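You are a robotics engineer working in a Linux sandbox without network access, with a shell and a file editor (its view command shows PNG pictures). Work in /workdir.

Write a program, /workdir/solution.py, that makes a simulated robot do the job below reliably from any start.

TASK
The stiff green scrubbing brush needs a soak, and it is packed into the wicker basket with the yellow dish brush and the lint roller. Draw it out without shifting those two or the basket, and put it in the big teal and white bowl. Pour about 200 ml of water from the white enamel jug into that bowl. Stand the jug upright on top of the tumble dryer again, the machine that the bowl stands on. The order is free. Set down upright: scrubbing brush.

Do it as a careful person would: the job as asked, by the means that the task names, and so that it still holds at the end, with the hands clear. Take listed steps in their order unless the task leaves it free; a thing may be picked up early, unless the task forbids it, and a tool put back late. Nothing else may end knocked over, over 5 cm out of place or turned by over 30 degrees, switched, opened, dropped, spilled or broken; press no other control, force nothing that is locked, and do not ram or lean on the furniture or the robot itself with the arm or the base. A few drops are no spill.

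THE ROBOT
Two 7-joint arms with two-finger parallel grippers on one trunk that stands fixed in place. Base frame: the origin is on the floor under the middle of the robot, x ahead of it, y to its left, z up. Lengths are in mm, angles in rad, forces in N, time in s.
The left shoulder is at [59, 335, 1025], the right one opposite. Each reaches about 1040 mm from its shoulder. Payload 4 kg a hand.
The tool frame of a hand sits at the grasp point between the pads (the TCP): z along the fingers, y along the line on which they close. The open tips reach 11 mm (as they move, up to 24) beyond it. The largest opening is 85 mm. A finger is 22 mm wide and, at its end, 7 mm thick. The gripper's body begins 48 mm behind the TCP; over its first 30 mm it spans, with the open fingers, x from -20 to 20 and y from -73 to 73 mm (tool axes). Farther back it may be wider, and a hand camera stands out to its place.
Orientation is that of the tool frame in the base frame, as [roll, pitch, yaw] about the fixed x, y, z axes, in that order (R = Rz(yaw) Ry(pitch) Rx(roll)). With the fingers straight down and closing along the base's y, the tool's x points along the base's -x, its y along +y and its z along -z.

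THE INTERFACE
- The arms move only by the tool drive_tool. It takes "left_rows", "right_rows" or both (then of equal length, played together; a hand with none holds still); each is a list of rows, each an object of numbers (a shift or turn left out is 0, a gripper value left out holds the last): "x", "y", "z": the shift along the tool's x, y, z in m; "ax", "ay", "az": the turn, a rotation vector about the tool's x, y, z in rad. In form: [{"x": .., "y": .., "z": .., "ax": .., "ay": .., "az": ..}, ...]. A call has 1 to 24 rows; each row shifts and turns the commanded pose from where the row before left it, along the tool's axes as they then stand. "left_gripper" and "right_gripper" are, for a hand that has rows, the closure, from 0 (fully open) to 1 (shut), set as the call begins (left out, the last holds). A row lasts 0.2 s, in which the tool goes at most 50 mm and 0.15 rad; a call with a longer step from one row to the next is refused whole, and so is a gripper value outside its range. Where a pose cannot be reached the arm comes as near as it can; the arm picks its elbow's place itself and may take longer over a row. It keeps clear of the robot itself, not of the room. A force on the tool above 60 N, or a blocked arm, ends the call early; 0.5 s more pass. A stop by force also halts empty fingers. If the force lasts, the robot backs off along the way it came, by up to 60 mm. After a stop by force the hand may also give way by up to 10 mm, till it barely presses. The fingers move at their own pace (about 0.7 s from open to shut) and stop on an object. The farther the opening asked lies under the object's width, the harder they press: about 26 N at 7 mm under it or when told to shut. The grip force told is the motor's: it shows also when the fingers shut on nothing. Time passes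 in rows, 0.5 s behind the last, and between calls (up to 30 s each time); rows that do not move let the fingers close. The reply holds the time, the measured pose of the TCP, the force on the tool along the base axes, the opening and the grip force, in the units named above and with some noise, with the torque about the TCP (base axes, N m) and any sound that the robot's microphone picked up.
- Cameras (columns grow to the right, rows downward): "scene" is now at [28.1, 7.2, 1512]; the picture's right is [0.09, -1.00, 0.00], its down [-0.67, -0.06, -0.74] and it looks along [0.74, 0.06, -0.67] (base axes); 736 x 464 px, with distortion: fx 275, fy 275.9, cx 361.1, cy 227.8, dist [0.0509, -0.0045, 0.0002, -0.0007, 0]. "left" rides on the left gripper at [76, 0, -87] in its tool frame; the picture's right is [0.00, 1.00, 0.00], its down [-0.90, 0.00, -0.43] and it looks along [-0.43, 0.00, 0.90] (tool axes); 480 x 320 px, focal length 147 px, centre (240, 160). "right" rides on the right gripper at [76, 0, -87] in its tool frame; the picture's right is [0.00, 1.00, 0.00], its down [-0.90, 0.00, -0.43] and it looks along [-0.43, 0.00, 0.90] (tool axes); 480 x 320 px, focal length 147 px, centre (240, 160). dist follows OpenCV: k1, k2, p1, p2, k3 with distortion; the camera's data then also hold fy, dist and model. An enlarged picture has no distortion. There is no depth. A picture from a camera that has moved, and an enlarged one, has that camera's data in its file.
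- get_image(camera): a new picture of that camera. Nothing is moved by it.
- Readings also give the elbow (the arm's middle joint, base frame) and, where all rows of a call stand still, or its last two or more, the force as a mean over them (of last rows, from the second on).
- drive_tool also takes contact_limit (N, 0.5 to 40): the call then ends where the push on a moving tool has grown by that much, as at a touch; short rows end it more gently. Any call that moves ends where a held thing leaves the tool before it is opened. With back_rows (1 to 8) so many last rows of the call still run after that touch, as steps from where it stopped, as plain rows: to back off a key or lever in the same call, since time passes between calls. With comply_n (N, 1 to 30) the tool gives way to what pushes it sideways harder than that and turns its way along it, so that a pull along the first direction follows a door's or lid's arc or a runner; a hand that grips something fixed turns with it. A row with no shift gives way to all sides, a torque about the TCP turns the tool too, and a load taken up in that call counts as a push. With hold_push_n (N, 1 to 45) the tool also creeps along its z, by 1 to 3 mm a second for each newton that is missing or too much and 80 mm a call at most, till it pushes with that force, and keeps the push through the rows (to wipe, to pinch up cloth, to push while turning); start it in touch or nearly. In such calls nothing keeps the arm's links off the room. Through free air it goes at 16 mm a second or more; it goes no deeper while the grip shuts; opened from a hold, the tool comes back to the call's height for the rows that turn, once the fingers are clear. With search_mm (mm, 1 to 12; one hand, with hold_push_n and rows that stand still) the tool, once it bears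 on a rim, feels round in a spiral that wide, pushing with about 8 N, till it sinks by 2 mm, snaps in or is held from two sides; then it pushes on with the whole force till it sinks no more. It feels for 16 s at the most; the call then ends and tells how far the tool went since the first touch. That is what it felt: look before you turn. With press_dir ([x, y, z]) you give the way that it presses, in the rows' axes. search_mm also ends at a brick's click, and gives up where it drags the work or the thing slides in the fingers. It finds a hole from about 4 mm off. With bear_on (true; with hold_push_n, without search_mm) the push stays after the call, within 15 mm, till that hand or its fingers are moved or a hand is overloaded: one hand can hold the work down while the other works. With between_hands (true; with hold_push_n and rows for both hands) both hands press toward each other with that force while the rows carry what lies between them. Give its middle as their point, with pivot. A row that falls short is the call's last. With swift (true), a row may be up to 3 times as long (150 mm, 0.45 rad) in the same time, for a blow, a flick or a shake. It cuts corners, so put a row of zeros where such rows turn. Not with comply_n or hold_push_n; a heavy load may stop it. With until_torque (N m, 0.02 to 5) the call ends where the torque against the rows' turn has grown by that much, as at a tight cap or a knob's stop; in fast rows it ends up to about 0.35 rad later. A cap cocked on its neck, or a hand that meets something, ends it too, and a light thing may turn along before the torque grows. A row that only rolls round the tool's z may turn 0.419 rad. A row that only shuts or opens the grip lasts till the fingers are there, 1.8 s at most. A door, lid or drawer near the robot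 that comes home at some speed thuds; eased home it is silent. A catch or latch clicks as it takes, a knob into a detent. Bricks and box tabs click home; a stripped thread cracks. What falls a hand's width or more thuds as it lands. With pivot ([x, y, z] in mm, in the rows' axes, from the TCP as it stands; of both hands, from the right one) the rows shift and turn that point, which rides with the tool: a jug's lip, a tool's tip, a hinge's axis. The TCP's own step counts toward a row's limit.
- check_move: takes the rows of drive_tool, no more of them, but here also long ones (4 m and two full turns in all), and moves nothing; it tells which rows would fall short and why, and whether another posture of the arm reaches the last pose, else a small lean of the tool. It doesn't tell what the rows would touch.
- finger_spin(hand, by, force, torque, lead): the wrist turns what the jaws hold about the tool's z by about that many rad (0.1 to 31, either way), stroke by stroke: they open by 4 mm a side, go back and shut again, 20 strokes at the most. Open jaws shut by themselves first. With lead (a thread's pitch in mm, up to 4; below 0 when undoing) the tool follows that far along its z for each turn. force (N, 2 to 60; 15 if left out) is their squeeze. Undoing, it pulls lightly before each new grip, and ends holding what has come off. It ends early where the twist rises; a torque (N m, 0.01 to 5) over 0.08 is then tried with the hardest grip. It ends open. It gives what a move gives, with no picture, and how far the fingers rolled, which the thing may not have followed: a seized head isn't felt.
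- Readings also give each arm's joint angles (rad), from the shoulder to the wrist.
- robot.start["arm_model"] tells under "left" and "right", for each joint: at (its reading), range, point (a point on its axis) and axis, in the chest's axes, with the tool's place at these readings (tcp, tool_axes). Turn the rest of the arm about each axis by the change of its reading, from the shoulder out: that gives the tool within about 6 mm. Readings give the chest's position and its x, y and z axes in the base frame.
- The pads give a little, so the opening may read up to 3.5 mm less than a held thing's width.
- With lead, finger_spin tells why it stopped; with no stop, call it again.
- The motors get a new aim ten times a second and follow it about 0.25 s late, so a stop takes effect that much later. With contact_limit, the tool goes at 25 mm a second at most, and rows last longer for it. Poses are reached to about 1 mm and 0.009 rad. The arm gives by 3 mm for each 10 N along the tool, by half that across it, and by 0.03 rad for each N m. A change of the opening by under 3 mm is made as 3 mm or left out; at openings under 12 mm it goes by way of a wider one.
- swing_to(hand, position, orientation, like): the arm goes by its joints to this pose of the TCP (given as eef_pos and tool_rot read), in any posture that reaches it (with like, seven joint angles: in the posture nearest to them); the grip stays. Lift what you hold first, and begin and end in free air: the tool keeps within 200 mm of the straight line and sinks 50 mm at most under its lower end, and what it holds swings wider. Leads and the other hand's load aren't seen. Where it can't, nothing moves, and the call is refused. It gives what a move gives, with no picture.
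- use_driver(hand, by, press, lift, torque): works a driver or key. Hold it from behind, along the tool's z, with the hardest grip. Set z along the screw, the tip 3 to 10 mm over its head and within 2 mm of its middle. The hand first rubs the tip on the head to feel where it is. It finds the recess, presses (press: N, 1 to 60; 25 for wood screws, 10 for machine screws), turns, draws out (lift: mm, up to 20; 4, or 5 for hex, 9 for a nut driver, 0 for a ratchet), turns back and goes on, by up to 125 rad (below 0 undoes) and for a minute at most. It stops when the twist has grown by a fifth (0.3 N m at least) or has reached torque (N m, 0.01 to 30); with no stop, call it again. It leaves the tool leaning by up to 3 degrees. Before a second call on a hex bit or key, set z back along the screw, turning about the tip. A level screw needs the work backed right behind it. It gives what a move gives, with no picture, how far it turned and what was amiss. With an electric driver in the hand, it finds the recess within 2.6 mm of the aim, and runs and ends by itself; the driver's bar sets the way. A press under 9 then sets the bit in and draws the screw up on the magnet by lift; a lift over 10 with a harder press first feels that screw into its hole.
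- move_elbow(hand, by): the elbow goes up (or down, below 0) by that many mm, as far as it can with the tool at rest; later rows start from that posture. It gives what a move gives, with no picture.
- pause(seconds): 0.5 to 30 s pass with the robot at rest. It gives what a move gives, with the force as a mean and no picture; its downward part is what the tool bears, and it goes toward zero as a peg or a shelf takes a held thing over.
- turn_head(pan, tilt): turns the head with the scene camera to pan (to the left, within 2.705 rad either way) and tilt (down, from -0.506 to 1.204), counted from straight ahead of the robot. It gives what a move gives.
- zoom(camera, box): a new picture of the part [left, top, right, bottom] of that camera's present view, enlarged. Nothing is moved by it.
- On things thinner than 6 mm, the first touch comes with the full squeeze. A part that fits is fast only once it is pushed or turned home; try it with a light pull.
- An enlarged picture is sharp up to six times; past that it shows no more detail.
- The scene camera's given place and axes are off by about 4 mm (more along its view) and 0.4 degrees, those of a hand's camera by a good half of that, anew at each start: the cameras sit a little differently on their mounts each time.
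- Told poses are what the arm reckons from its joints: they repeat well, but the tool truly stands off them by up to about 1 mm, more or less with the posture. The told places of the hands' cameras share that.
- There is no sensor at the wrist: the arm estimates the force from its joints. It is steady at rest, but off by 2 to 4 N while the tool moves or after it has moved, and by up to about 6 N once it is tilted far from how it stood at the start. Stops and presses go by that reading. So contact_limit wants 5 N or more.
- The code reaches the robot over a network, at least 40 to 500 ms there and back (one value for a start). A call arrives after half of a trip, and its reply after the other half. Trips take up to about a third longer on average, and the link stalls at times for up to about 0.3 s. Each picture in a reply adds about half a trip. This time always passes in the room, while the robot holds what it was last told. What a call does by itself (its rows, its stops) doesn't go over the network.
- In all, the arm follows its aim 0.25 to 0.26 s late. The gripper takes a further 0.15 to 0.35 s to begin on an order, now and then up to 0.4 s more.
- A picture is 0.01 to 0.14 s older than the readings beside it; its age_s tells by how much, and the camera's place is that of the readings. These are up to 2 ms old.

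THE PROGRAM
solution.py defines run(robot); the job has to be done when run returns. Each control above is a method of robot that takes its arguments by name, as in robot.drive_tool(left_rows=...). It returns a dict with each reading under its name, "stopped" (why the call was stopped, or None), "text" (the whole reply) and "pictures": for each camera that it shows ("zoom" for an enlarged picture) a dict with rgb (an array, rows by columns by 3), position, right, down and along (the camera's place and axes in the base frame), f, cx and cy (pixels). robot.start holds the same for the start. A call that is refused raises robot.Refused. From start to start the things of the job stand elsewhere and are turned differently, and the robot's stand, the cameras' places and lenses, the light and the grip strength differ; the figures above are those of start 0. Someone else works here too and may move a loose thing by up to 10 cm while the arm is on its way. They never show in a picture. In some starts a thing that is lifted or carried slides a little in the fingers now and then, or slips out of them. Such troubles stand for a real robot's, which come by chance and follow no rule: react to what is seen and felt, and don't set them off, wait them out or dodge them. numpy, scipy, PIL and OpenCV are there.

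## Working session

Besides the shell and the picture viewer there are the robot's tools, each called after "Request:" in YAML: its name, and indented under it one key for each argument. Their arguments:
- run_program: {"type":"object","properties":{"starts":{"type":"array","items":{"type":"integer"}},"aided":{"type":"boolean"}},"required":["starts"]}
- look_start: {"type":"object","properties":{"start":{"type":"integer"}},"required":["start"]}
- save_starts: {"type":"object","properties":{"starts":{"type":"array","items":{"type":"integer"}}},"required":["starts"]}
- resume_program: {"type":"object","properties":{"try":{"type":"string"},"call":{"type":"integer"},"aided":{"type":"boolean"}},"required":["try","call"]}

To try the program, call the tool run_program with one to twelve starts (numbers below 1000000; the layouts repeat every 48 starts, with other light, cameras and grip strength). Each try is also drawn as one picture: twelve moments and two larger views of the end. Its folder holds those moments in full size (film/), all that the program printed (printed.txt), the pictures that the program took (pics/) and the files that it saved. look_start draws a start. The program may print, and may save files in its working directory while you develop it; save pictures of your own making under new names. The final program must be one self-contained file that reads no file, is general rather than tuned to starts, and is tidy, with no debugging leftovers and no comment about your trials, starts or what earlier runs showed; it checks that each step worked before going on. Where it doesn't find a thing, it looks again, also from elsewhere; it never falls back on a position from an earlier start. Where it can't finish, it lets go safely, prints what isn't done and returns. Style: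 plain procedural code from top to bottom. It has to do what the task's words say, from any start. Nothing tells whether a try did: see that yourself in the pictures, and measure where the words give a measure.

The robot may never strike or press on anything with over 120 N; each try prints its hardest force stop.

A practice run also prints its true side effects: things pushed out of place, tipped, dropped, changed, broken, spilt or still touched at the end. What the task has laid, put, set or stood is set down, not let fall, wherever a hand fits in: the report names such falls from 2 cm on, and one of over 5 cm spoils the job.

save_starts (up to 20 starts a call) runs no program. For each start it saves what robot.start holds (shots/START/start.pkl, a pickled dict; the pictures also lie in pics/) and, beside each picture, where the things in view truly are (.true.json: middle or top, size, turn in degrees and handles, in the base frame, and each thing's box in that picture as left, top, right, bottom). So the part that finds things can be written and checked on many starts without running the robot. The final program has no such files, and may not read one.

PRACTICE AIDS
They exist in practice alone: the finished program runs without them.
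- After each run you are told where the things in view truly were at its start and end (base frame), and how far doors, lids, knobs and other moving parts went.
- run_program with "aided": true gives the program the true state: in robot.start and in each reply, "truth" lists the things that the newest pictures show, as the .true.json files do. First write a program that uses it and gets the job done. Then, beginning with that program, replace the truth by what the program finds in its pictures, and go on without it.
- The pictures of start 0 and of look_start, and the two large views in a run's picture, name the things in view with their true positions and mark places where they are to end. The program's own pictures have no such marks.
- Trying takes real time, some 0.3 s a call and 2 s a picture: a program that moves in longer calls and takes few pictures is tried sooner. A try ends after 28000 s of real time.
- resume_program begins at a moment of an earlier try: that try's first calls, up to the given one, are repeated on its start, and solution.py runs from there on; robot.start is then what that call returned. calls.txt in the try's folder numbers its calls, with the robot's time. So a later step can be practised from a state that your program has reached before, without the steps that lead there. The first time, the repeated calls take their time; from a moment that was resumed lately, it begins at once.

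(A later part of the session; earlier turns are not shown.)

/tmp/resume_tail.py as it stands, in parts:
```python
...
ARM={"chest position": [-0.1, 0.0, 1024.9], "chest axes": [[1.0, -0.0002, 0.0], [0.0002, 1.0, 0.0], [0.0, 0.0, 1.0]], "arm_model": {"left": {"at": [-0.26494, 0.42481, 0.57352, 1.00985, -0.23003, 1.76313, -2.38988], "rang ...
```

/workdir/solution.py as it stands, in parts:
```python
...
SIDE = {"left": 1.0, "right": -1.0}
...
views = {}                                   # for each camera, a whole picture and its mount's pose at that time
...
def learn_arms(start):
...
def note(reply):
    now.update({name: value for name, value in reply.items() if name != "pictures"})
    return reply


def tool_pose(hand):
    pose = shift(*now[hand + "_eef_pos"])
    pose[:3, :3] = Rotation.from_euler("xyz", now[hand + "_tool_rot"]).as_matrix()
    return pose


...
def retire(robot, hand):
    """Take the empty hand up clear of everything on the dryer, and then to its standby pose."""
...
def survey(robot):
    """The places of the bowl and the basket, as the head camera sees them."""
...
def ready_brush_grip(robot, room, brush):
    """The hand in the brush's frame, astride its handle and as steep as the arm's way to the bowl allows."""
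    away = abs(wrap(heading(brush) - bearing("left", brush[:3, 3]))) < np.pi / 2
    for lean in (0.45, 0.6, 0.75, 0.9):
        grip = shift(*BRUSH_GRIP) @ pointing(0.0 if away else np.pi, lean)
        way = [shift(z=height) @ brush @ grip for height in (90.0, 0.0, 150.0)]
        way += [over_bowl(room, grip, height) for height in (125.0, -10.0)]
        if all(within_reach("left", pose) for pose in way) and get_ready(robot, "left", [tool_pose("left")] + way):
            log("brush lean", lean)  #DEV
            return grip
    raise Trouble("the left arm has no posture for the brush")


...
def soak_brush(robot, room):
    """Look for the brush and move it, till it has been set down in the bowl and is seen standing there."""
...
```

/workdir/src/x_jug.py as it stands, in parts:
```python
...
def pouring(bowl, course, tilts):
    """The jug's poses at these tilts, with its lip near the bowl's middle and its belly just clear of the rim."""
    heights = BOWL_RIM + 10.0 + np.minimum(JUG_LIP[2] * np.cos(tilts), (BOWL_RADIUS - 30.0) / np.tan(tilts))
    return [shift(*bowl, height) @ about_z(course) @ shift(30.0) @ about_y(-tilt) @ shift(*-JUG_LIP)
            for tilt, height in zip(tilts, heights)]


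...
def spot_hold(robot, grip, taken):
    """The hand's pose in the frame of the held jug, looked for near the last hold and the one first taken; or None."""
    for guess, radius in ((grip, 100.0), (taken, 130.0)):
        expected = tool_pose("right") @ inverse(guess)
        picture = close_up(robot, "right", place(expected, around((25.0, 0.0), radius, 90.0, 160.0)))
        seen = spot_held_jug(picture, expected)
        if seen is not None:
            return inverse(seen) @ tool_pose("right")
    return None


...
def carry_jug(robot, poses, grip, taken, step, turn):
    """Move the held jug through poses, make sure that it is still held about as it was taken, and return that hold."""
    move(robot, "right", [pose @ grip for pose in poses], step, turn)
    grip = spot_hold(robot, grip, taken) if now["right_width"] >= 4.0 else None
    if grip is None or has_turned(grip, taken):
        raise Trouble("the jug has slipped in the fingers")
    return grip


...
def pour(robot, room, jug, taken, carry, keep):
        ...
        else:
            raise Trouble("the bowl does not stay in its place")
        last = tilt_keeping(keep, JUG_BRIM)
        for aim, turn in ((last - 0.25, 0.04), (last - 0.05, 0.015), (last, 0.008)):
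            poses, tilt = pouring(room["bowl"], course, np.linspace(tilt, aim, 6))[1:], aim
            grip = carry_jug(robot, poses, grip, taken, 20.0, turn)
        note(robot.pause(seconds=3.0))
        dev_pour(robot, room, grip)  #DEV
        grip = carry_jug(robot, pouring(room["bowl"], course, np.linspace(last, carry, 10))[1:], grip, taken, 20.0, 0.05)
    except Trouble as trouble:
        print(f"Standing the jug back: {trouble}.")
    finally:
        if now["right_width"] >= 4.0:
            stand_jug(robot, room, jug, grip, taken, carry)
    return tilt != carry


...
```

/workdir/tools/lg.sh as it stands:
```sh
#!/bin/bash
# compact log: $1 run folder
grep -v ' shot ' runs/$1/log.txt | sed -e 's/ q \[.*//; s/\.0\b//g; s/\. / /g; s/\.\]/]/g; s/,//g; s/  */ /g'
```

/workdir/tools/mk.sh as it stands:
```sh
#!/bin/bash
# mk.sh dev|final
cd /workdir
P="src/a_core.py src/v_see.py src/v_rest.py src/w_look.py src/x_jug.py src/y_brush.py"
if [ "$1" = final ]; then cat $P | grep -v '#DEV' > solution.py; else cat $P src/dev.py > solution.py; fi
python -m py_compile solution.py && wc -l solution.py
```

Request:
run_program:
  starts: [22,25,20,24,63,73]
  aided: true

```text
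start 22: the program ran to its end; ended at 277 s after 119 calls; force stops 0; side effects: none; picture: runs/025_start22/film.png
truly, at the start (base frame, mm): scrubbing brush middle [747.0, 121.0, 900.0], turned 0.0 degrees; teal mixing bowl middle [666.0, -200.0, 898.0], turned -66.0 degrees; enamel watering jug middle [967.0, -111.0, 925.0], turned 9.0 degrees; tumble dryer top top [745.0, -20.0, 850.0], turned -90.0 degrees; dish brush middle [750.0, 181.0, 878.0], turned 0.0 degrees; lint roller middle [750.0, 57.0, 884.0], turned 0.0 degrees; washing machine program dial middle [466.0, 625.0, 776.0], turned to 0.0 degrees (shut 0.0, open 315.0)
truly, at the end (base frame, mm): scrubbing brush middle [667.0, -200.0, 924.0], turned -42.0 degrees; teal mixing bowl middle [666.0, -200.0, 898.0], turned -66.0 degrees; enamel watering jug middle [835.0, -124.0, 925.0], turned -68.0 degrees; tumble dryer top top [745.0, -20.0, 850.0], turned -90.0 degrees; dish brush middle [750.0, 181.0, 878.0], turned 0.0 degrees; lint roller middle [750.0, 57.0, 884.0], turned 0.0 degrees; orange hand towel middle [669.0, 618.0, 853.0], its own corners [[515.0, 833.0, 853.0], [517.0, 429.0, 854.0], [810.0, 414.0, 859.0], [810.0, 817.0, 857.0]], 100% lying open; washing machine power button middle [474.0, 470.0, 760.0], slid to -0.0 (shut 0.0, open 2.0); washing machine program dial middle [466.0, 625.0, 776.0], turned to 0.0 degrees (shut 0.0, open 315.0); washing machine start button middle [474.0, 365.0, 760.0], slid to -0.0 (shut 0.0, open 2.0); tumble dryer start button middle [454.0, -275.0, 760.0], slid to -0.0 (shut 0.0, open 2.0)
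truly, parts that move: washing machine program dial turns from 0 (shut) to 315 (open) degrees: 0 at the start, 0 to 0 on the way, 0 at the end; tumble dryer start button slides from 0 (shut) to 2 (open) mm: -0 at the start, -0 to -0 on the way, -0 at the end; washing machine power button slides from 0 (shut) to 2 (open) mm: -0 at the start, -0 to -0 on the way, -0 at the end; washing machine start button slides from 0 (shut) to 2 (open) mm: -0 at the start, -0 to -0 on the way, -0 at the end; tumble dryer power button slides from 0 (shut) to 2 (open) mm: -0 at the start, -0 to -0 on the way, -0 at the end; tumble dryer water tank slides from 0 (shut) to 200 (open) mm: 0 at the start, 0 to 0 on the way, 0 at the end; tumble dryer program dial turns from 0 (shut) to 315 (open) degrees: 0 at the start, 0 to 0 on the way, 0 at the end
About 190 ml are poured, and the jug stands on the dryer.
The scrubbing brush stands in the bowl.

start 25: the program ran to its end; ended at 272 s after 113 calls; force stops 0; side effects: none; picture: runs/025_start25/film.png
truly, at the start (base frame, mm): scrubbing brush middle [747.0, 166.0, 900.0], turned 0.0 degrees; teal mixing bowl middle [648.0, -86.0, 898.0], turned 0.0 degrees; enamel watering jug middle [836.0, -162.0, 925.0], turned 96.0 degrees; tumble dryer top top [745.0, 30.0, 850.0], turned -90.0 degrees; dish brush middle [750.0, 226.0, 878.0], turned 0.0 degrees; lint roller middle [750.0, 102.0, 884.0], turned 0.0 degrees; tumble dryer water tank middle [528.0, 218.0, 768.0], slid to 0.0 (shut 0.0, open 200.0); tumble dryer program dial middle [446.0, 35.0, 776.0], turned to 0.0 degrees (shut 0.0, open 315.0); wicker basket middle [750.0, 166.0, 915.0], turned 0.0 degrees
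truly, at the end (base frame, mm): scrubbing brush middle [650.0, -86.0, 923.0], turned -35.0 degrees; teal mixing bowl middle [647.0, -86.0, 898.0], turned 0.0 degrees; enamel watering jug middle [836.0, -190.0, 925.0], turned -99.0 degrees; tumble dryer top top [745.0, 30.0, 850.0], turned -90.0 degrees; dish brush middle [750.0, 226.0, 878.0], turned 0.0 degrees; lint roller middle [750.0, 102.0, 884.0], turned 0.0 degrees; washing machine power button middle [474.0, 520.0, 760.0], slid to -0.0 (shut 0.0, open 2.0); washing machine start button middle [474.0, 415.0, 760.0], slid to -0.0 (shut 0.0, open 2.0); orange hand towel middle [669.0, 668.0, 853.0], its own corners [[515.0, 883.0, 853.0], [517.0, 479.0, 854.0], [810.0, 464.0, 859.0], [810.0, 867.0, 857.0]], 100% lying open; washing machine program dial middle [466.0, 675.0, 776.0], turned to 0.0 degrees (shut 0.0, open 315.0); chest freezer lid middle [658.0, -730.0, 822.0], turned to -0.0 degrees (shut 0.0, open 80.0); tumble dryer start button middle [454.0, -225.0, 760.0], slid to -0.0 (shut 0.0, open 2.0)
truly, parts that move: tumble dryer water tank slides from 0 (shut) to 200 (open) mm: 0 at the start, 0 to 0 on the way, 0 at the end; tumble dryer program dial turns from 0 (shut) to 315 (open) degrees: 0 at the start, 0 to 0 on the way, 0 at the end; washing machine start button slides from 0 (shut) to 2 (open) mm: -0 at the start, -0 to -0 on the way, -0 at the end; washing machine program dial turns from 0 (shut) to 315 (open) degrees: 0 at the start, 0 to 0 on the way, 0 at the end; chest freezer lid turns from 0 (shut) to 80 (open) degrees: -0 at the start, -0 to -0 on the way, -0 at the end; tumble dryer start button slides from 0 (shut) to 2 (open) mm: -0 at the start, -0 to -0 on the way, -0 at the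 end; washing machine power button slides from 0 (shut) to 2 (open) mm: -0 at the start, -0 to -0 on the way, -0 at the end; tumble dryer power button slides from 0 (shut) to 2 (open) mm: -0 at the start, -0 to -0 on the way, -0 at the end
About 189 ml are poured, and the jug stands on the dryer.
The scrubbing brush stands in the bowl.

start 20: the program ran to its end; ended at 247 s after 118 calls; force stops 0; side effects: none; picture: runs/025_start20/film.png
truly, at the start (base frame, mm): scrubbing brush middle [747.0, 232.0, 900.0], turned 0.0 degrees; teal mixing bowl middle [656.0, -24.0, 898.0], turned 92.0 degrees; enamel watering jug middle [886.0, -6.0, 925.0], turned 17.0 degrees; dish brush middle [750.0, 292.0, 878.0], turned 0.0 degrees; lint roller middle [750.0, 168.0, 884.0], turned 0.0 degrees; tumble dryer power button middle [454.0, -70.0, 760.0], slid to -0.0 (shut 0.0, open 2.0); tumble dryer start button middle [454.0, -175.0, 760.0], slid to -0.0 (shut 0.0, open 2.0); tumble dryer program dial middle [446.0, 85.0, 776.0], turned to 0.0 degrees (shut 0.0, open 315.0)
truly, at the end (base frame, mm): scrubbing brush middle [657.0, -24.0, 923.0], turned -31.0 degrees; teal mixing bowl middle [656.0, -24.0, 898.0], turned 92.0 degrees; enamel watering jug middle [843.0, -25.0, 925.0], turned -81.0 degrees; tumble dryer top top [745.0, 80.0, 850.0], turned -90.0 degrees; dish brush middle [750.0, 292.0, 878.0], turned 0.0 degrees; lint roller middle [750.0, 168.0, 884.0], turned 0.0 degrees; washing machine start button middle [474.0, 465.0, 760.0], slid to -0.0 (shut 0.0, open 2.0); washing machine power button middle [474.0, 570.0, 760.0], slid to -0.0 (shut 0.0, open 2.0); chest freezer lid middle [658.0, -680.0, 822.0], turned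 to -0.0 degrees (shut 0.0, open 80.0); orange hand towel middle [669.0, 718.0, 853.0], its own corners [[515.0, 933.0, 853.0], [517.0, 529.0, 854.0], [810.0, 514.0, 859.0], [809.0, 917.0, 857.0]], 100% lying open; tumble dryer water tank middle [528.0, 268.0, 768.0], slid to 0.0 (shut 0.0, open 200.0); washing machine program dial middle [466.0, 725.0, 776.0], turned to 0.0 degrees (shut 0.0, open 315.0); wicker basket middle [750.0, 232.0, 915.0], turned 0.0 degrees
truly, parts that move: tumble dryer power button slides from 0 (shut) to 2 (open) mm: -0 at the start, -0 to -0 on the way, -0 at the end; tumble dryer start button slides from 0 (shut) to 2 (open) mm: -0 at the start, -0 to -0 on the way, -0 at the end; tumble dryer program dial turns from 0 (shut) to 315 (open) degrees: 0 at the start, 0 to 0 on the way, 0 at the end; washing machine start button slides from 0 (shut) to 2 (open) mm: -0 at the start, -0 to -0 on the way, -0 at the end; washing machine power button slides from 0 (shut) to 2 (open) mm: -0 at the start, -0 to -0 on the way, -0 at the end; tumble dryer water tank slides from 0 (shut) to 200 (open) mm: 0 at the start, 0 to 0 on the way, 0 at the end; washing machine program dial turns from 0 (shut) to 315 (open) degrees: 0 at the start, 0 to 0 on the way, 0 at the end; chest freezer lid turns from 0 (shut) to 80 (open) degrees: -0 at the start, -0 to -0 on the way, -0 at the end
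About 180 ml are poured, and the jug stands on the dryer.
The scrubbing brush stands in the bowl.

start 24: the program ran to its end; ended at 260 s after 109 calls; force stops 0; side effects: none; picture: runs/025_start24/film.png
truly, at the start (base frame, mm): scrubbing brush middle [747.0, 166.0, 900.0], turned 0.0 degrees; teal mixing bowl middle [597.0, -187.0, 898.0], turned -104.0 degrees; enamel watering jug middle [985.0, -139.0, 925.0], turned -95.0 degrees; tumble dryer top top [745.0, -20.0, 850.0], turned -90.0 degrees; dish brush middle [750.0, 226.0, 878.0], turned 0.0 degrees; lint roller middle [750.0, 102.0, 884.0], turned 0.0 degrees; washing machine program dial middle [466.0, 625.0, 776.0], turned to 0.0 degrees (shut 0.0, open 315.0); washing machine power button middle [474.0, 470.0, 760.0], slid to -0.0 (shut 0.0, open 2.0); washing machine start button middle [474.0, 365.0, 760.0], slid to -0.0 (shut 0.0, open 2.0)
truly, at the end (base frame, mm): scrubbing brush middle [598.0, -187.0, 923.0], turned -44.0 degrees; teal mixing bowl middle [597.0, -187.0, 898.0], turned -104.0 degrees; enamel watering jug middle [834.0, -129.0, 925.0], turned -101.0 degrees; tumble dryer top top [745.0, -20.0, 850.0], turned -90.0 degrees; dish brush middle [750.0, 226.0, 878.0], turned 0.0 degrees; lint roller middle [750.0, 102.0, 884.0], turned 0.0 degrees; washing machine power button middle [474.0, 470.0, 760.0], slid to -0.0 (shut 0.0, open 2.0); orange hand towel middle [669.0, 618.0, 853.0], its own corners [[515.0, 833.0, 853.0], [517.0, 429.0, 854.0], [810.0, 414.0, 859.0], [809.0, 817.0, 857.0]], 100% lying open; washing machine program dial middle [466.0, 625.0, 776.0], turned to 0.0 degrees (shut 0.0, open 315.0); washing machine start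 button middle [474.0, 365.0, 760.0], slid to -0.0 (shut 0.0, open 2.0); tumble dryer start button middle [454.0, -275.0, 760.0], slid to -0.0 (shut 0.0, open 2.0)
truly, parts that move: washing machine program dial turns from 0 (shut) to 315 (open) degrees: 0 at the start, 0 to 0 on the way, 0 at the end; washing machine power button slides from 0 (shut) to 2 (open) mm: -0 at the start, -0 to -0 on the way, -0 at the end; washing machine start button slides from 0 (shut) to 2 (open) mm: -0 at the start, -0 to -0 on the way, -0 at the end; tumble dryer start button slides from 0 (shut) to 2 (open) mm: -0 at the start, -0 to -0 on the way, -0 at the end; tumble dryer power button slides from 0 (shut) to 2 (open) mm: -0 at the start, -0 to -0 on the way, -0 at the end; tumble dryer program dial turns from 0 (shut) to 315 (open) degrees: 0 at the start, 0 to 0 on the way, 0 at the end; tumble dryer water tank slides from 0 (shut) to 200 (open) mm: 0 at the start, 0 to 0 on the way, 0 at the end
About 192 ml are poured, and the jug stands on the dryer.
The scrubbing brush stands in the bowl.

start 63: the program ran to its end; ended at 233 s after 106 calls; force stops 0; side effects: none; picture: runs/025_start63/film.png
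truly, at the start (base frame, mm): scrubbing brush middle [797.0, 121.0, 900.0], turned 0.0 degrees; teal mixing bowl middle [657.0, -160.0, 898.0], turned 158.0 degrees; enamel watering jug middle [912.0, -182.0, 925.0], turned -151.0 degrees; tumble dryer top top [795.0, -20.0, 850.0], turned -90.0 degrees; dish brush middle [800.0, 181.0, 878.0], turned 0.0 degrees; lint roller middle [800.0, 57.0, 884.0], turned 0.0 degrees; tumble dryer start button middle [504.0, -275.0, 760.0], slid to -0.0 (shut 0.0, open 2.0); tumble dryer power button middle [504.0, -170.0, 760.0], slid to -0.0 (shut 0.0, open 2.0); tumble dryer program dial middle [496.0, -15.0, 776.0], turned to 0.0 degrees (shut 0.0, open 315.0); tumble dryer water tank middle [578.0, 168.0, 768.0], slid to 0.0 (shut 0.0, open 200.0)
truly, at the end (base frame, mm): scrubbing brush middle [656.0, -160.0, 924.0], turned -40.0 degrees; teal mixing bowl middle [657.0, -160.0, 898.0], turned 158.0 degrees; enamel watering jug middle [849.0, -183.0, 925.0], turned -91.0 degrees; tumble dryer top top [795.0, -20.0, 850.0], turned -90.0 degrees; dish brush middle [800.0, 181.0, 878.0], turned 0.0 degrees; lint roller middle [800.0, 57.0, 884.0], turned 0.0 degrees; washing machine power button middle [524.0, 470.0, 760.0], slid to -0.0 (shut 0.0, open 2.0); washing machine program dial middle [516.0, 625.0, 776.0], turned to 0.0 degrees (shut 0.0, open 315.0); washing machine start button middle [524.0, 365.0, 760.0], slid to -0.0 (shut 0.0, open 2.0); orange hand towel middle [719.0, 618.0, 853.0], its own corners [[565.0, 833.0, 853.0], [567.0, 429.0, 854.0], [860.0, 414.0, 859.0], [860.0, 817.0, 857.0]], 100% lying open; tumble dryer start button middle [504.0, -275.0, 760.0], slid to -0.0 (shut 0.0, open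 2.0)
truly, parts that move: tumble dryer start button slides from 0 (shut) to 2 (open) mm: -0 at the start, -0 to -0 on the way, -0 at the end; tumble dryer power button slides from 0 (shut) to 2 (open) mm: -0 at the start, -0 to -0 on the way, -0 at the end; tumble dryer program dial turns from 0 (shut) to 315 (open) degrees: 0 at the start, 0 to 0 on the way, 0 at the end; tumble dryer water tank slides from 0 (shut) to 200 (open) mm: 0 at the start, 0 to 0 on the way, 0 at the end; washing machine power button slides from 0 (shut) to 2 (open) mm: -0 at the start, -0 to -0 on the way, -0 at the end; washing machine program dial turns from 0 (shut) to 315 (open) degrees: 0 at the start, 0 to 0 on the way, 0 at the end; washing machine start button slides from 0 (shut) to 2 (open) mm: -0 at the start, -0 to -0 on the way, -0 at the end
About 196 ml are poured, and the jug stands on the dryer.
The scrubbing brush stands in the bowl.

start 73: the program ran to its end; ended at 296 s after 127 calls; force stops 0; side effects: none; picture: runs/025_start73/film.png
truly, at the start (base frame, mm): scrubbing brush middle [747.0, 166.0, 900.0], turned 0.0 degrees; teal mixing bowl middle [648.0, -86.0, 898.0], turned 0.0 degrees; enamel watering jug middle [836.0, -162.0, 925.0], turned 96.0 degrees; tumble dryer top top [745.0, 30.0, 850.0], turned -90.0 degrees; dish brush middle [750.0, 226.0, 878.0], turned 0.0 degrees; lint roller middle [750.0, 102.0, 884.0], turned 0.0 degrees; tumble dryer start button middle [454.0, -225.0, 760.0], slid to -0.0 (shut 0.0, open 2.0); tumble dryer power button middle [454.0, -120.0, 760.0], slid to -0.0 (shut 0.0, open 2.0); tumble dryer program dial middle [446.0, 35.0, 776.0], turned to 0.0 degrees (shut 0.0, open 315.0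); tumble dryer water tank middle [528.0, 218.0, 768.0], slid to 0.0 (shut 0.0, open 200.0)
truly, at the end (base frame, mm): scrubbing brush middle [649.0, -86.0, 924.0], turned -35.0 degrees; teal mixing bowl middle [648.0, -86.0, 898.0], turned 0.0 degrees; enamel watering jug middle [832.0, -189.0, 925.0], turned -98.0 degrees; tumble dryer top top [745.0, 30.0, 850.0], turned -90.0 degrees; dish brush middle [750.0, 226.0, 878.0], turned 0.0 degrees; lint roller middle [750.0, 102.0, 884.0], turned 0.0 degrees; washing machine power button middle [474.0, 520.0, 760.0], slid to -0.0 (shut 0.0, open 2.0); washing machine start button middle [474.0, 415.0, 760.0], slid to -0.0 (shut 0.0, open 2.0); orange hand towel middle [669.0, 668.0, 853.0], its own corners [[515.0, 883.0, 853.0], [517.0, 479.0, 854.0], [810.0, 464.0, 859.0], [809.0, 867.0, 857.0]], 100% lying open; washing machine program dial middle [466.0, 675.0, 776.0], turned to 0.0 degrees (shut 0.0, open 315.0); chest freezer lid middle [658.0, -730.0, 822.0], turned to -0.0 degrees (shut 0.0, open 80.0)
truly, parts that move: tumble dryer start button slides from 0 (shut) to 2 (open) mm: -0 at the start, -0 to -0 on the way, -0 at the end; tumble dryer power button slides from 0 (shut) to 2 (open) mm: -0 at the start, -0 to -0 on the way, -0 at the end; tumble dryer program dial turns from 0 (shut) to 315 (open) degrees: 0 at the start, 0 to 0 on the way, 0 at the end; tumble dryer water tank slides from 0 (shut) to 200 (open) mm: 0 at the start, 0 to 0 on the way, 0 at the end; washing machine power button slides from 0 (shut) to 2 (open) mm: -0 at the start, -0 to -0 on the way, -0 at the end; washing machine start button slides from 0 (shut) to 2 (open) mm: -0 at the start, -0 to -0 on the way, -0 at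 the end; washing machine program dial turns from 0 (shut) to 315 (open) degrees: 0 at the start, 0 to 0 on the way, 0 at the end; chest freezer lid turns from 0 (shut) to 80 (open) degrees: -0 at the start, -0 to -0 on the way, -0 at the end
About 202 ml are poured, and the jug stands on the dryer.
The scrubbing brush stands in the bowl.
```

```bash
cd /workdir && python tools/rep.py '025*' | cut -c1-200; grep -h "brush lean" runs/025*/log.txt | tr '\n' ' '
```

```text
025_start20 | W 513/47 511/48 514/48 514/47 334/31 | pool 185/67 | turns -50/15 -28/9 -30/25 | jug n12 s44.9 e2 | held n9 s270 e1 | brush n5 s0.84 e2 | bowl n5 s0.65 e4 | slip [ 1.8 1.7 -0.6] [ 0.1 -1
025_start22 | W 484/48 483/48 484/48 487/48 296/41 | pool 189/59 | turns -56/17 -75/49 -45/37 | jug n12 s43.6 e1 | held n9 s238 e2 | brush n5 s0.72 e1 | bowl n5 s0.61 e6 | slip [ 2.7 3.6 -0.6] [ 0.5 -
025_start24 | W 598/50 596/49 596/50 404/47 | pool 193/45 | turns -75/49 -75/49 | jug n10 s45.8 e4 | held n9 s201 e3 | brush n5 s0.9 e2 | bowl n5 s0.75 e8 | slip [ 1.7 4.8 -0.7] [ 0.5 -0.8 4. ] | cam 
025_start25 | W 579/49 579/49 582/49 393/46 | pool 196/68 | turns -54/19 -54/19 | jug n10 s44.2 e2 | held n9 s201 e2 | brush n5 s0.9 e2 | bowl n5 s0.65 e4 | slip [ 2.3 1.4 -3.8] [-5. -1.4 -0.7] | cam 
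025_start63 | W 487/46 490/49 491/49 295/40 | pool 206/66 | turns 47/14 -75/49 | jug n10 s40.6 e9 | held n9 s214 e3 | brush n5 s0.8 e3 | bowl n5 s0.62 e9 | slip [ 2.1 -2.7 -0.5] [-0.3 -0.8 1.3] | cam 
025_start73 | W 479/46 474/45 469/39 472/48 269/28 | pool 211/68 | turns -54/19 -54/19 -54/19 | jug n12 s26.6 e7 | held n9 s205 e3 | brush n8 s0.69 e3 | bowl n5 s0.67 e5 | slip [ 1.5 -7.4 -2.3] [ 0.7 
 204.4 brush lean 0.45  227.8 brush lean 0.6  207.1 brush lean 0.45  225.8 brush lean 0.45  183.5 brush lean 0.6  229.4 brush lean 0.45  249.3 brush lean 0.45 
```

```bash
cd /workdir && python tools/rep.py '01[679]*' > /tmp/r1; python tools/rep.py '025*' >> /tmp/r1; python - <<'E'
import re,numpy as np,glob
R=[]
for l in open('/tmp/r1'):
    m=re.match(r'(\S+) \| W (.*?) \| pool (\d+)/',l)
    if not m: continue
    W=[int(x.split('/')[0]) for x in m[2].split()]
    log=open('/workdir/runs/'+m[1]+'/log.txt').read()
    pre=log.split('model keeps')[0].strip().split('\n')
    h=[x for x in pre if 'seen held' in x][-1]
    t=re.search(r' t([\d.]+) sup.*TRUE .* t(\d+)',h)
    R.append((W[-2],W[-2]-W[-1],int(m[3]),float(t[1]),float(t[2]),int(re.search(r'model keeps (\d+)',log)[1])-W[-1]))
R=np.array(sorted(R)); np.set_printoptions(suppress=True,linewidth=200)
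print(R.T.round(1)); print(R.mean(0).round(1),R.std(0).round(1))
E
```

```text
[[413.  415.  418.  429.  450.  453.  467.  468.  472.  476.  476.  487.  491.  494.  500.  510.  512.  514.  518.  518.  580.  581.  582.  596. ]
 [199.  217.  210.  202.  209.  205.  197.  191.  203.  193.  195.  191.  196.  188.  194.  186.  196.  180.  188.  217.  191.  187.  189.  192. ]
 [203.  220.  204.  209.  217.  212.  200.  194.  211.  197.  190.  189.  206.  195.  204.  185.  200.  185.  194.  220.  193.  192.  196.  193. ]
 [ 70.5  70.4  70.1  69.8  68.5  68.   67.5  67.2  67.   66.6  67.1  65.7  65.8  65.7  65.2  64.3  64.8  64.9  64.4  64.4  61.   61.   61.1  60.4]
 [ 71.   72.   70.   70.   69.   69.   68.   68.   67.   67.   67.   66.   66.   66.   66.   64.   65.   65.   65.   65.   61.   61.   61.   61. ]
 [  1.   17.   13.   -2.    7.    7.   -4.   -8.    4.   -3.   -9.    1.    0.  -10.    0.   -4.   -5.  -23.  -10.   18.   -7.  -13.  -13.  -11. ]]
[492.5 196.5 200.4  65.9  66.2  -2.2] [51.7  9.4 10.1  2.9  3.1  9.6]
```

```bash
cd /workdir && python - <<'E'
import re
s=open('src/x_jug.py').read()
s=s.replace('''        grip = carry_jug(robot, pouring(room["bowl"], course, np.linspace(last, carry, 10))[1:], grip, taken, 20.0, 0.05)
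''','''        poses = pouring(room["bowl"], course, np.linspace(last, carry, 10))[1:]
        grip = carry_jug(robot, poses, grip, taken, 20.0, 0.05)
''')
s=s.replace('''    """The hand's pose in the frame of the held jug, looked for near the last hold and the one first taken; or None."""''','''    """The hand's pose in the held jug's frame, looked for near the last hold and the one first taken; or None."""''')
s=s.replace('''    """Move the held jug through poses, make sure that it is still held about as it was taken, and return that hold."""''','''    """Move the held jug through poses, make sure that it is still held about as taken, and return that hold."""''')
open('src/x_jug.py','w').write(s)
E
tools/mk.sh dev; grep -n "retire\|hover\|check_hold" runs/025_start22/log.txt | tail -8 | cut -c1-90; grep -n "20[0-9]\.[0-9] s\|21[0-9]\.[0-9] s" runs/025_start22/calls.txt | cut -c1-40
sed -i 's/for lean in (0.45, 0.6, 0.75, 0.9):/for lean in (0.75, 0.9):/' solution.py
cat >> solution.py <<'E'

def run(robot):
    note(robot.start); learn_arms(ARM)
    for h in SIDE: views[h]=robot.get_image(camera=h)['pictures'][h], tool_pose(h)
    room=survey(robot); room['wall']=1020.
    retire(robot,'right'); soak_brush(robot,room); retire(robot,'left')
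E
grep '^ARM=' /tmp/resume_tail.py >> solution.py
```

```text
1345 solution.py
118: 209.6    hover r [ 746. -137. 1090.] err 1.0 0.003 F [-1.8, -1.3, -1.0] w 22.0 0.2 q 
119: 212.3    hover r [ 746. -137. 1090.] err 0.0 0.000 F [-1.2, -0.1, -1.5] w 85.3 0.1 q 
124: 216.5    retire r [ 470. -480. 1131.] err 0.9 0.007 F [-1.8, 0.3, -1.4] w 85.3 0.1 q 
126: 220.2    hover l [ 697.  136. 1072.] err 2.2 0.007 F [0.2, -2.5, 1.2] w 85.3 0.0 q [-
129: 224.7    retire l [ 470.  480. 1130.] err 0.2 0.007 F [0.4, -2.3, -0.2] w 85.3 0.0 q 
163: 269.6    hover l [ 619. -160. 1075.] err 0.9 0.005 F [0.5, -2.0, -0.2] w 54.8 0.0 q [
164: 271.6    hover l [ 619. -160. 1075.] err 0.0 0.000 F [0.6, -2.2, -0.3] w 85.3 0.1 q [
167: 277.1    retire l [ 471.  481. 1129.] err 1.9 0.006 F [0.5, -2.9, 0.2] w 85.3 0.0 q [
80:80 201.0 s drive_tool
81:81 203.9 s drive_tool
82:82 206.2 s drive_tool
83:83 207.7 s drive_tool
84:84 209.6 s drive_tool
85:85 212.3 s drive_tool
86:86 212.5 s zoom
87:87 216.5 s drive_tool
88:88 216.7 s zoom
```

Request:
resume_program:
  try: "025_start22"
  call: 88
  aided: true

```text
start 22: the program ran to its end; ended at 281 s after 37 calls; force stops 0; side effects: none; picture: runs/026_start22/film.png
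truly, at the start (base frame, mm): scrubbing brush middle [747.0, 121.0, 900.0], turned 0.0 degrees; teal mixing bowl middle [666.0, -200.0, 898.0], turned -66.0 degrees; enamel watering jug middle [967.0, -111.0, 925.0], turned 9.0 degrees; tumble dryer top top [745.0, -20.0, 850.0], turned -90.0 degrees; dish brush middle [750.0, 181.0, 878.0], turned 0.0 degrees; lint roller middle [750.0, 57.0, 884.0], turned 0.0 degrees; washing machine program dial middle [466.0, 625.0, 776.0], turned to 0.0 degrees (shut 0.0, open 315.0)
truly, at the end (base frame, mm): scrubbing brush middle [667.0, -200.0, 924.0], turned -41.0 degrees; teal mixing bowl middle [666.0, -200.0, 898.0], turned -66.0 degrees; enamel watering jug middle [835.0, -124.0, 925.0], turned -68.0 degrees; tumble dryer top top [745.0, -20.0, 850.0], turned -90.0 degrees; dish brush middle [750.0, 181.0, 878.0], turned 0.0 degrees; lint roller middle [750.0, 57.0, 884.0], turned 0.0 degrees; orange hand towel middle [669.0, 618.0, 853.0], its own corners [[515.0, 833.0, 853.0], [517.0, 429.0, 854.0], [810.0, 414.0, 859.0], [810.0, 817.0, 857.0]], 100% lying open; washing machine power button middle [474.0, 470.0, 760.0], slid to -0.0 (shut 0.0, open 2.0); washing machine program dial middle [466.0, 625.0, 776.0], turned to 0.0 degrees (shut 0.0, open 315.0); washing machine start button middle [474.0, 365.0, 760.0], slid to -0.0 (shut 0.0, open 2.0); tumble dryer start button middle [454.0, -275.0, 760.0], slid to -0.0 (shut 0.0, open 2.0)
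truly, parts that move: washing machine program dial turns from 0 (shut) to 315 (open) degrees: 0 at the start, 0 to 0 on the way, 0 at the end; tumble dryer start button slides from 0 (shut) to 2 (open) mm: -0 at the start, -0 to -0 on the way, -0 at the end; tumble dryer power button slides from 0 (shut) to 2 (open) mm: -0 at the start, -0 to -0 on the way, -0 at the end; washing machine power button slides from 0 (shut) to 2 (open) mm: -0 at the start, -0 to -0 on the way, -0 at the end; washing machine start button slides from 0 (shut) to 2 (open) mm: -0 at the start, -0 to -0 on the way, -0 at the end; tumble dryer water tank slides from 0 (shut) to 200 (open) mm: 0 at the start, 0 to 0 on the way, 0 at the end; tumble dryer program dial turns from 0 (shut) to 315 (open) degrees: 0 at the start, 0 to 0 on the way, 0 at the end
```

```bash
cd /workdir && tools/lg.sh 026_start22 | cut -c1-130 | tail -28
```

```text
 230.6 brush lean 0.75
 232.9 take_brush l [ 470 480 1130] err 0 0.000 F [-0.1 -2.8 0.8] w 55.1 0.1
 237.2 take_brush l [ 742 120 1031] err 2.7 0.003 F [-0.4 -2.8 1.2] w 55.1 0
 237.2 seen brush [748 121 858] y-0 t0 sup 0.96 TRUE [747 121 900] y0 t0 
 240.6 take_brush l [743 121 979] err 0.5 0.006 F [-0.2 -1.7 0.4] w 55.1 0.1
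 240.6 seen brush [747 121 858] y-0 t0 sup 0.84 TRUE [747 121 900] y0 t0 
 243.5 take_brush l [742 121 939] err 0.7 0.005 F [0.3 -2.7 0.2] w 55.1 0
 243.5 seen brush [747 121 858] y-1 t0 sup 0.73 TRUE [747 121 900] y0 t0 
 245.2 take_brush l [741 121 940] err 0.6 0.006 F [-0.3 -4.5 0.4] w 55.1 0.2
 247.7 take_brush l [741 121 940] err 0 0.000 F [-0.4 -4.3 0.9] w 26.1 44.7
 250.9 move_brush l [ 741 122 1090] err 0.3 0.002 F [-0.5 -1.6 -2.5] w 26.1 44.1
 255.3 move_brush l [ 663 -201 1088] err 1.2 0.009 F [-0.5 -1.9 -0.5] w 26.1 44.7
 255.3 seen bowl [ 666 -200 849] y0 t0 sup 0.57 TRUE [666 -200 898] y-66 t0 
 257 move_brush l [ 662 -197 1089] err 0.7 0.008 F [0.1 -1.7 -1.3] w 26.1 44.4
 257 seen bowl [ 666 -200 849] y0 t0 sup 0.62 TRUE [666 -200 898] y-66 t0 
 259.1 move_brush l [ 662 -196 1038] err 0.6 0.003 F [-0.8 -1.1 0.6] w 26.1 45
 259.1 seen bowl [ 666 -200 849] y0 t0 sup 0.76 TRUE [666 -200 898] y-66 t0 
 261.2 move_brush l [ 663 -197 988] err 0.8 0.003 F [-0.7 -0.4 -0.2] w 26.1 44.6
 265 lower_brush l [ 663 -197 963] err 10.4 0.006 F [0.4 -1.4 1.5] w 26.1 44.5
 265 ! stopped in row 14 (left hand): the force on the tool changed by as much as was asked; the commanded pose now lies on the ro
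 266.7 lower_brush l [ 663 -197 963] err 10.4 0.008 F [0.7 -1.5 1.7] w 26.1 44.8
 266.7 ! stopped in row 5 (left hand): the force on the tool changed by as much as was asked; the commanded pose now lies on the r
 269.1 soak_brush l [ 663 -197 964] err 0 0.000 F [0.2 -1.6 1.1] w 55.1 0
 271.2 soak_brush l [ 662 -196 1060] err 1 0.002 F [1.3 -2.2 -0.6] w 55.1 0.1
 272.6 hover l [ 620 -158 1075] err 1.1 0.006 F [0.4 -3.3 1.6] w 55.1 0.1
 274.8 hover l [ 620 -159 1074] err 0 0.000 F [0.1 -3.4 1.5] w 85.3 0
 274.8 seen brush [ 668 -201 882] y-41 t0 sup 0.87 TRUE [667 -200 924] y-41 t1 
 280.4 retire l [ 470 480 1132] err 1.6 0.004 F [-0.4 -3.2 -0.3] w 85.3 0.1
```

```bash
cd /workdir && tools/mk.sh final && awk 'length>120 {print FILENAME": "FNR": "length}' solution.py; grep -n "dev_\|DEV\|open(\| log(" solution.py; cat > tools/lint.py <<'E'
import ast,re
src=open('/workdir/solution.py').read()
t=ast.parse(src)
names=[n.name for n in t.body if isinstance(n,(ast.FunctionDef,ast.ClassDef))]+[x.id for n in t.body if isinstance(n,ast.Assign) for x in n.targets]
import builtins
for n in names:
    if len(re.findall(r'\b'+n+r'\b',src))<2: print('unused',n)
known=set(names)|set(dir(builtins))|{'cv2','np','ndimage','optimize','Rotation'}
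for f in t.body:
    if isinstance(f,ast.FunctionDef):
        st={x.id for x in ast.walk(f) if isinstance(x,ast.Name) and isinstance(x.ctx,ast.Store)}|{a.arg for a in ast.walk(f) if isinstance(a,ast.arg)}
        inner={x.name for x in ast.walk(f) if isinstance(x,(ast.FunctionDef,ast.ExceptHandler))}
        ld={x.id for x in ast.walk(f) if isinstance(x,ast.Name) and isinstance(x.ctx,ast.Load)}
        if st-ld-{'_'}: print('unused local',f.name,st-ld)
        if ld-st-inner-known: print('unknown',f.name,ld-st-inner-known)
E
python tools/lint.py; cp solution.py src/final_027.txt
```

```text
1285 solution.py
```

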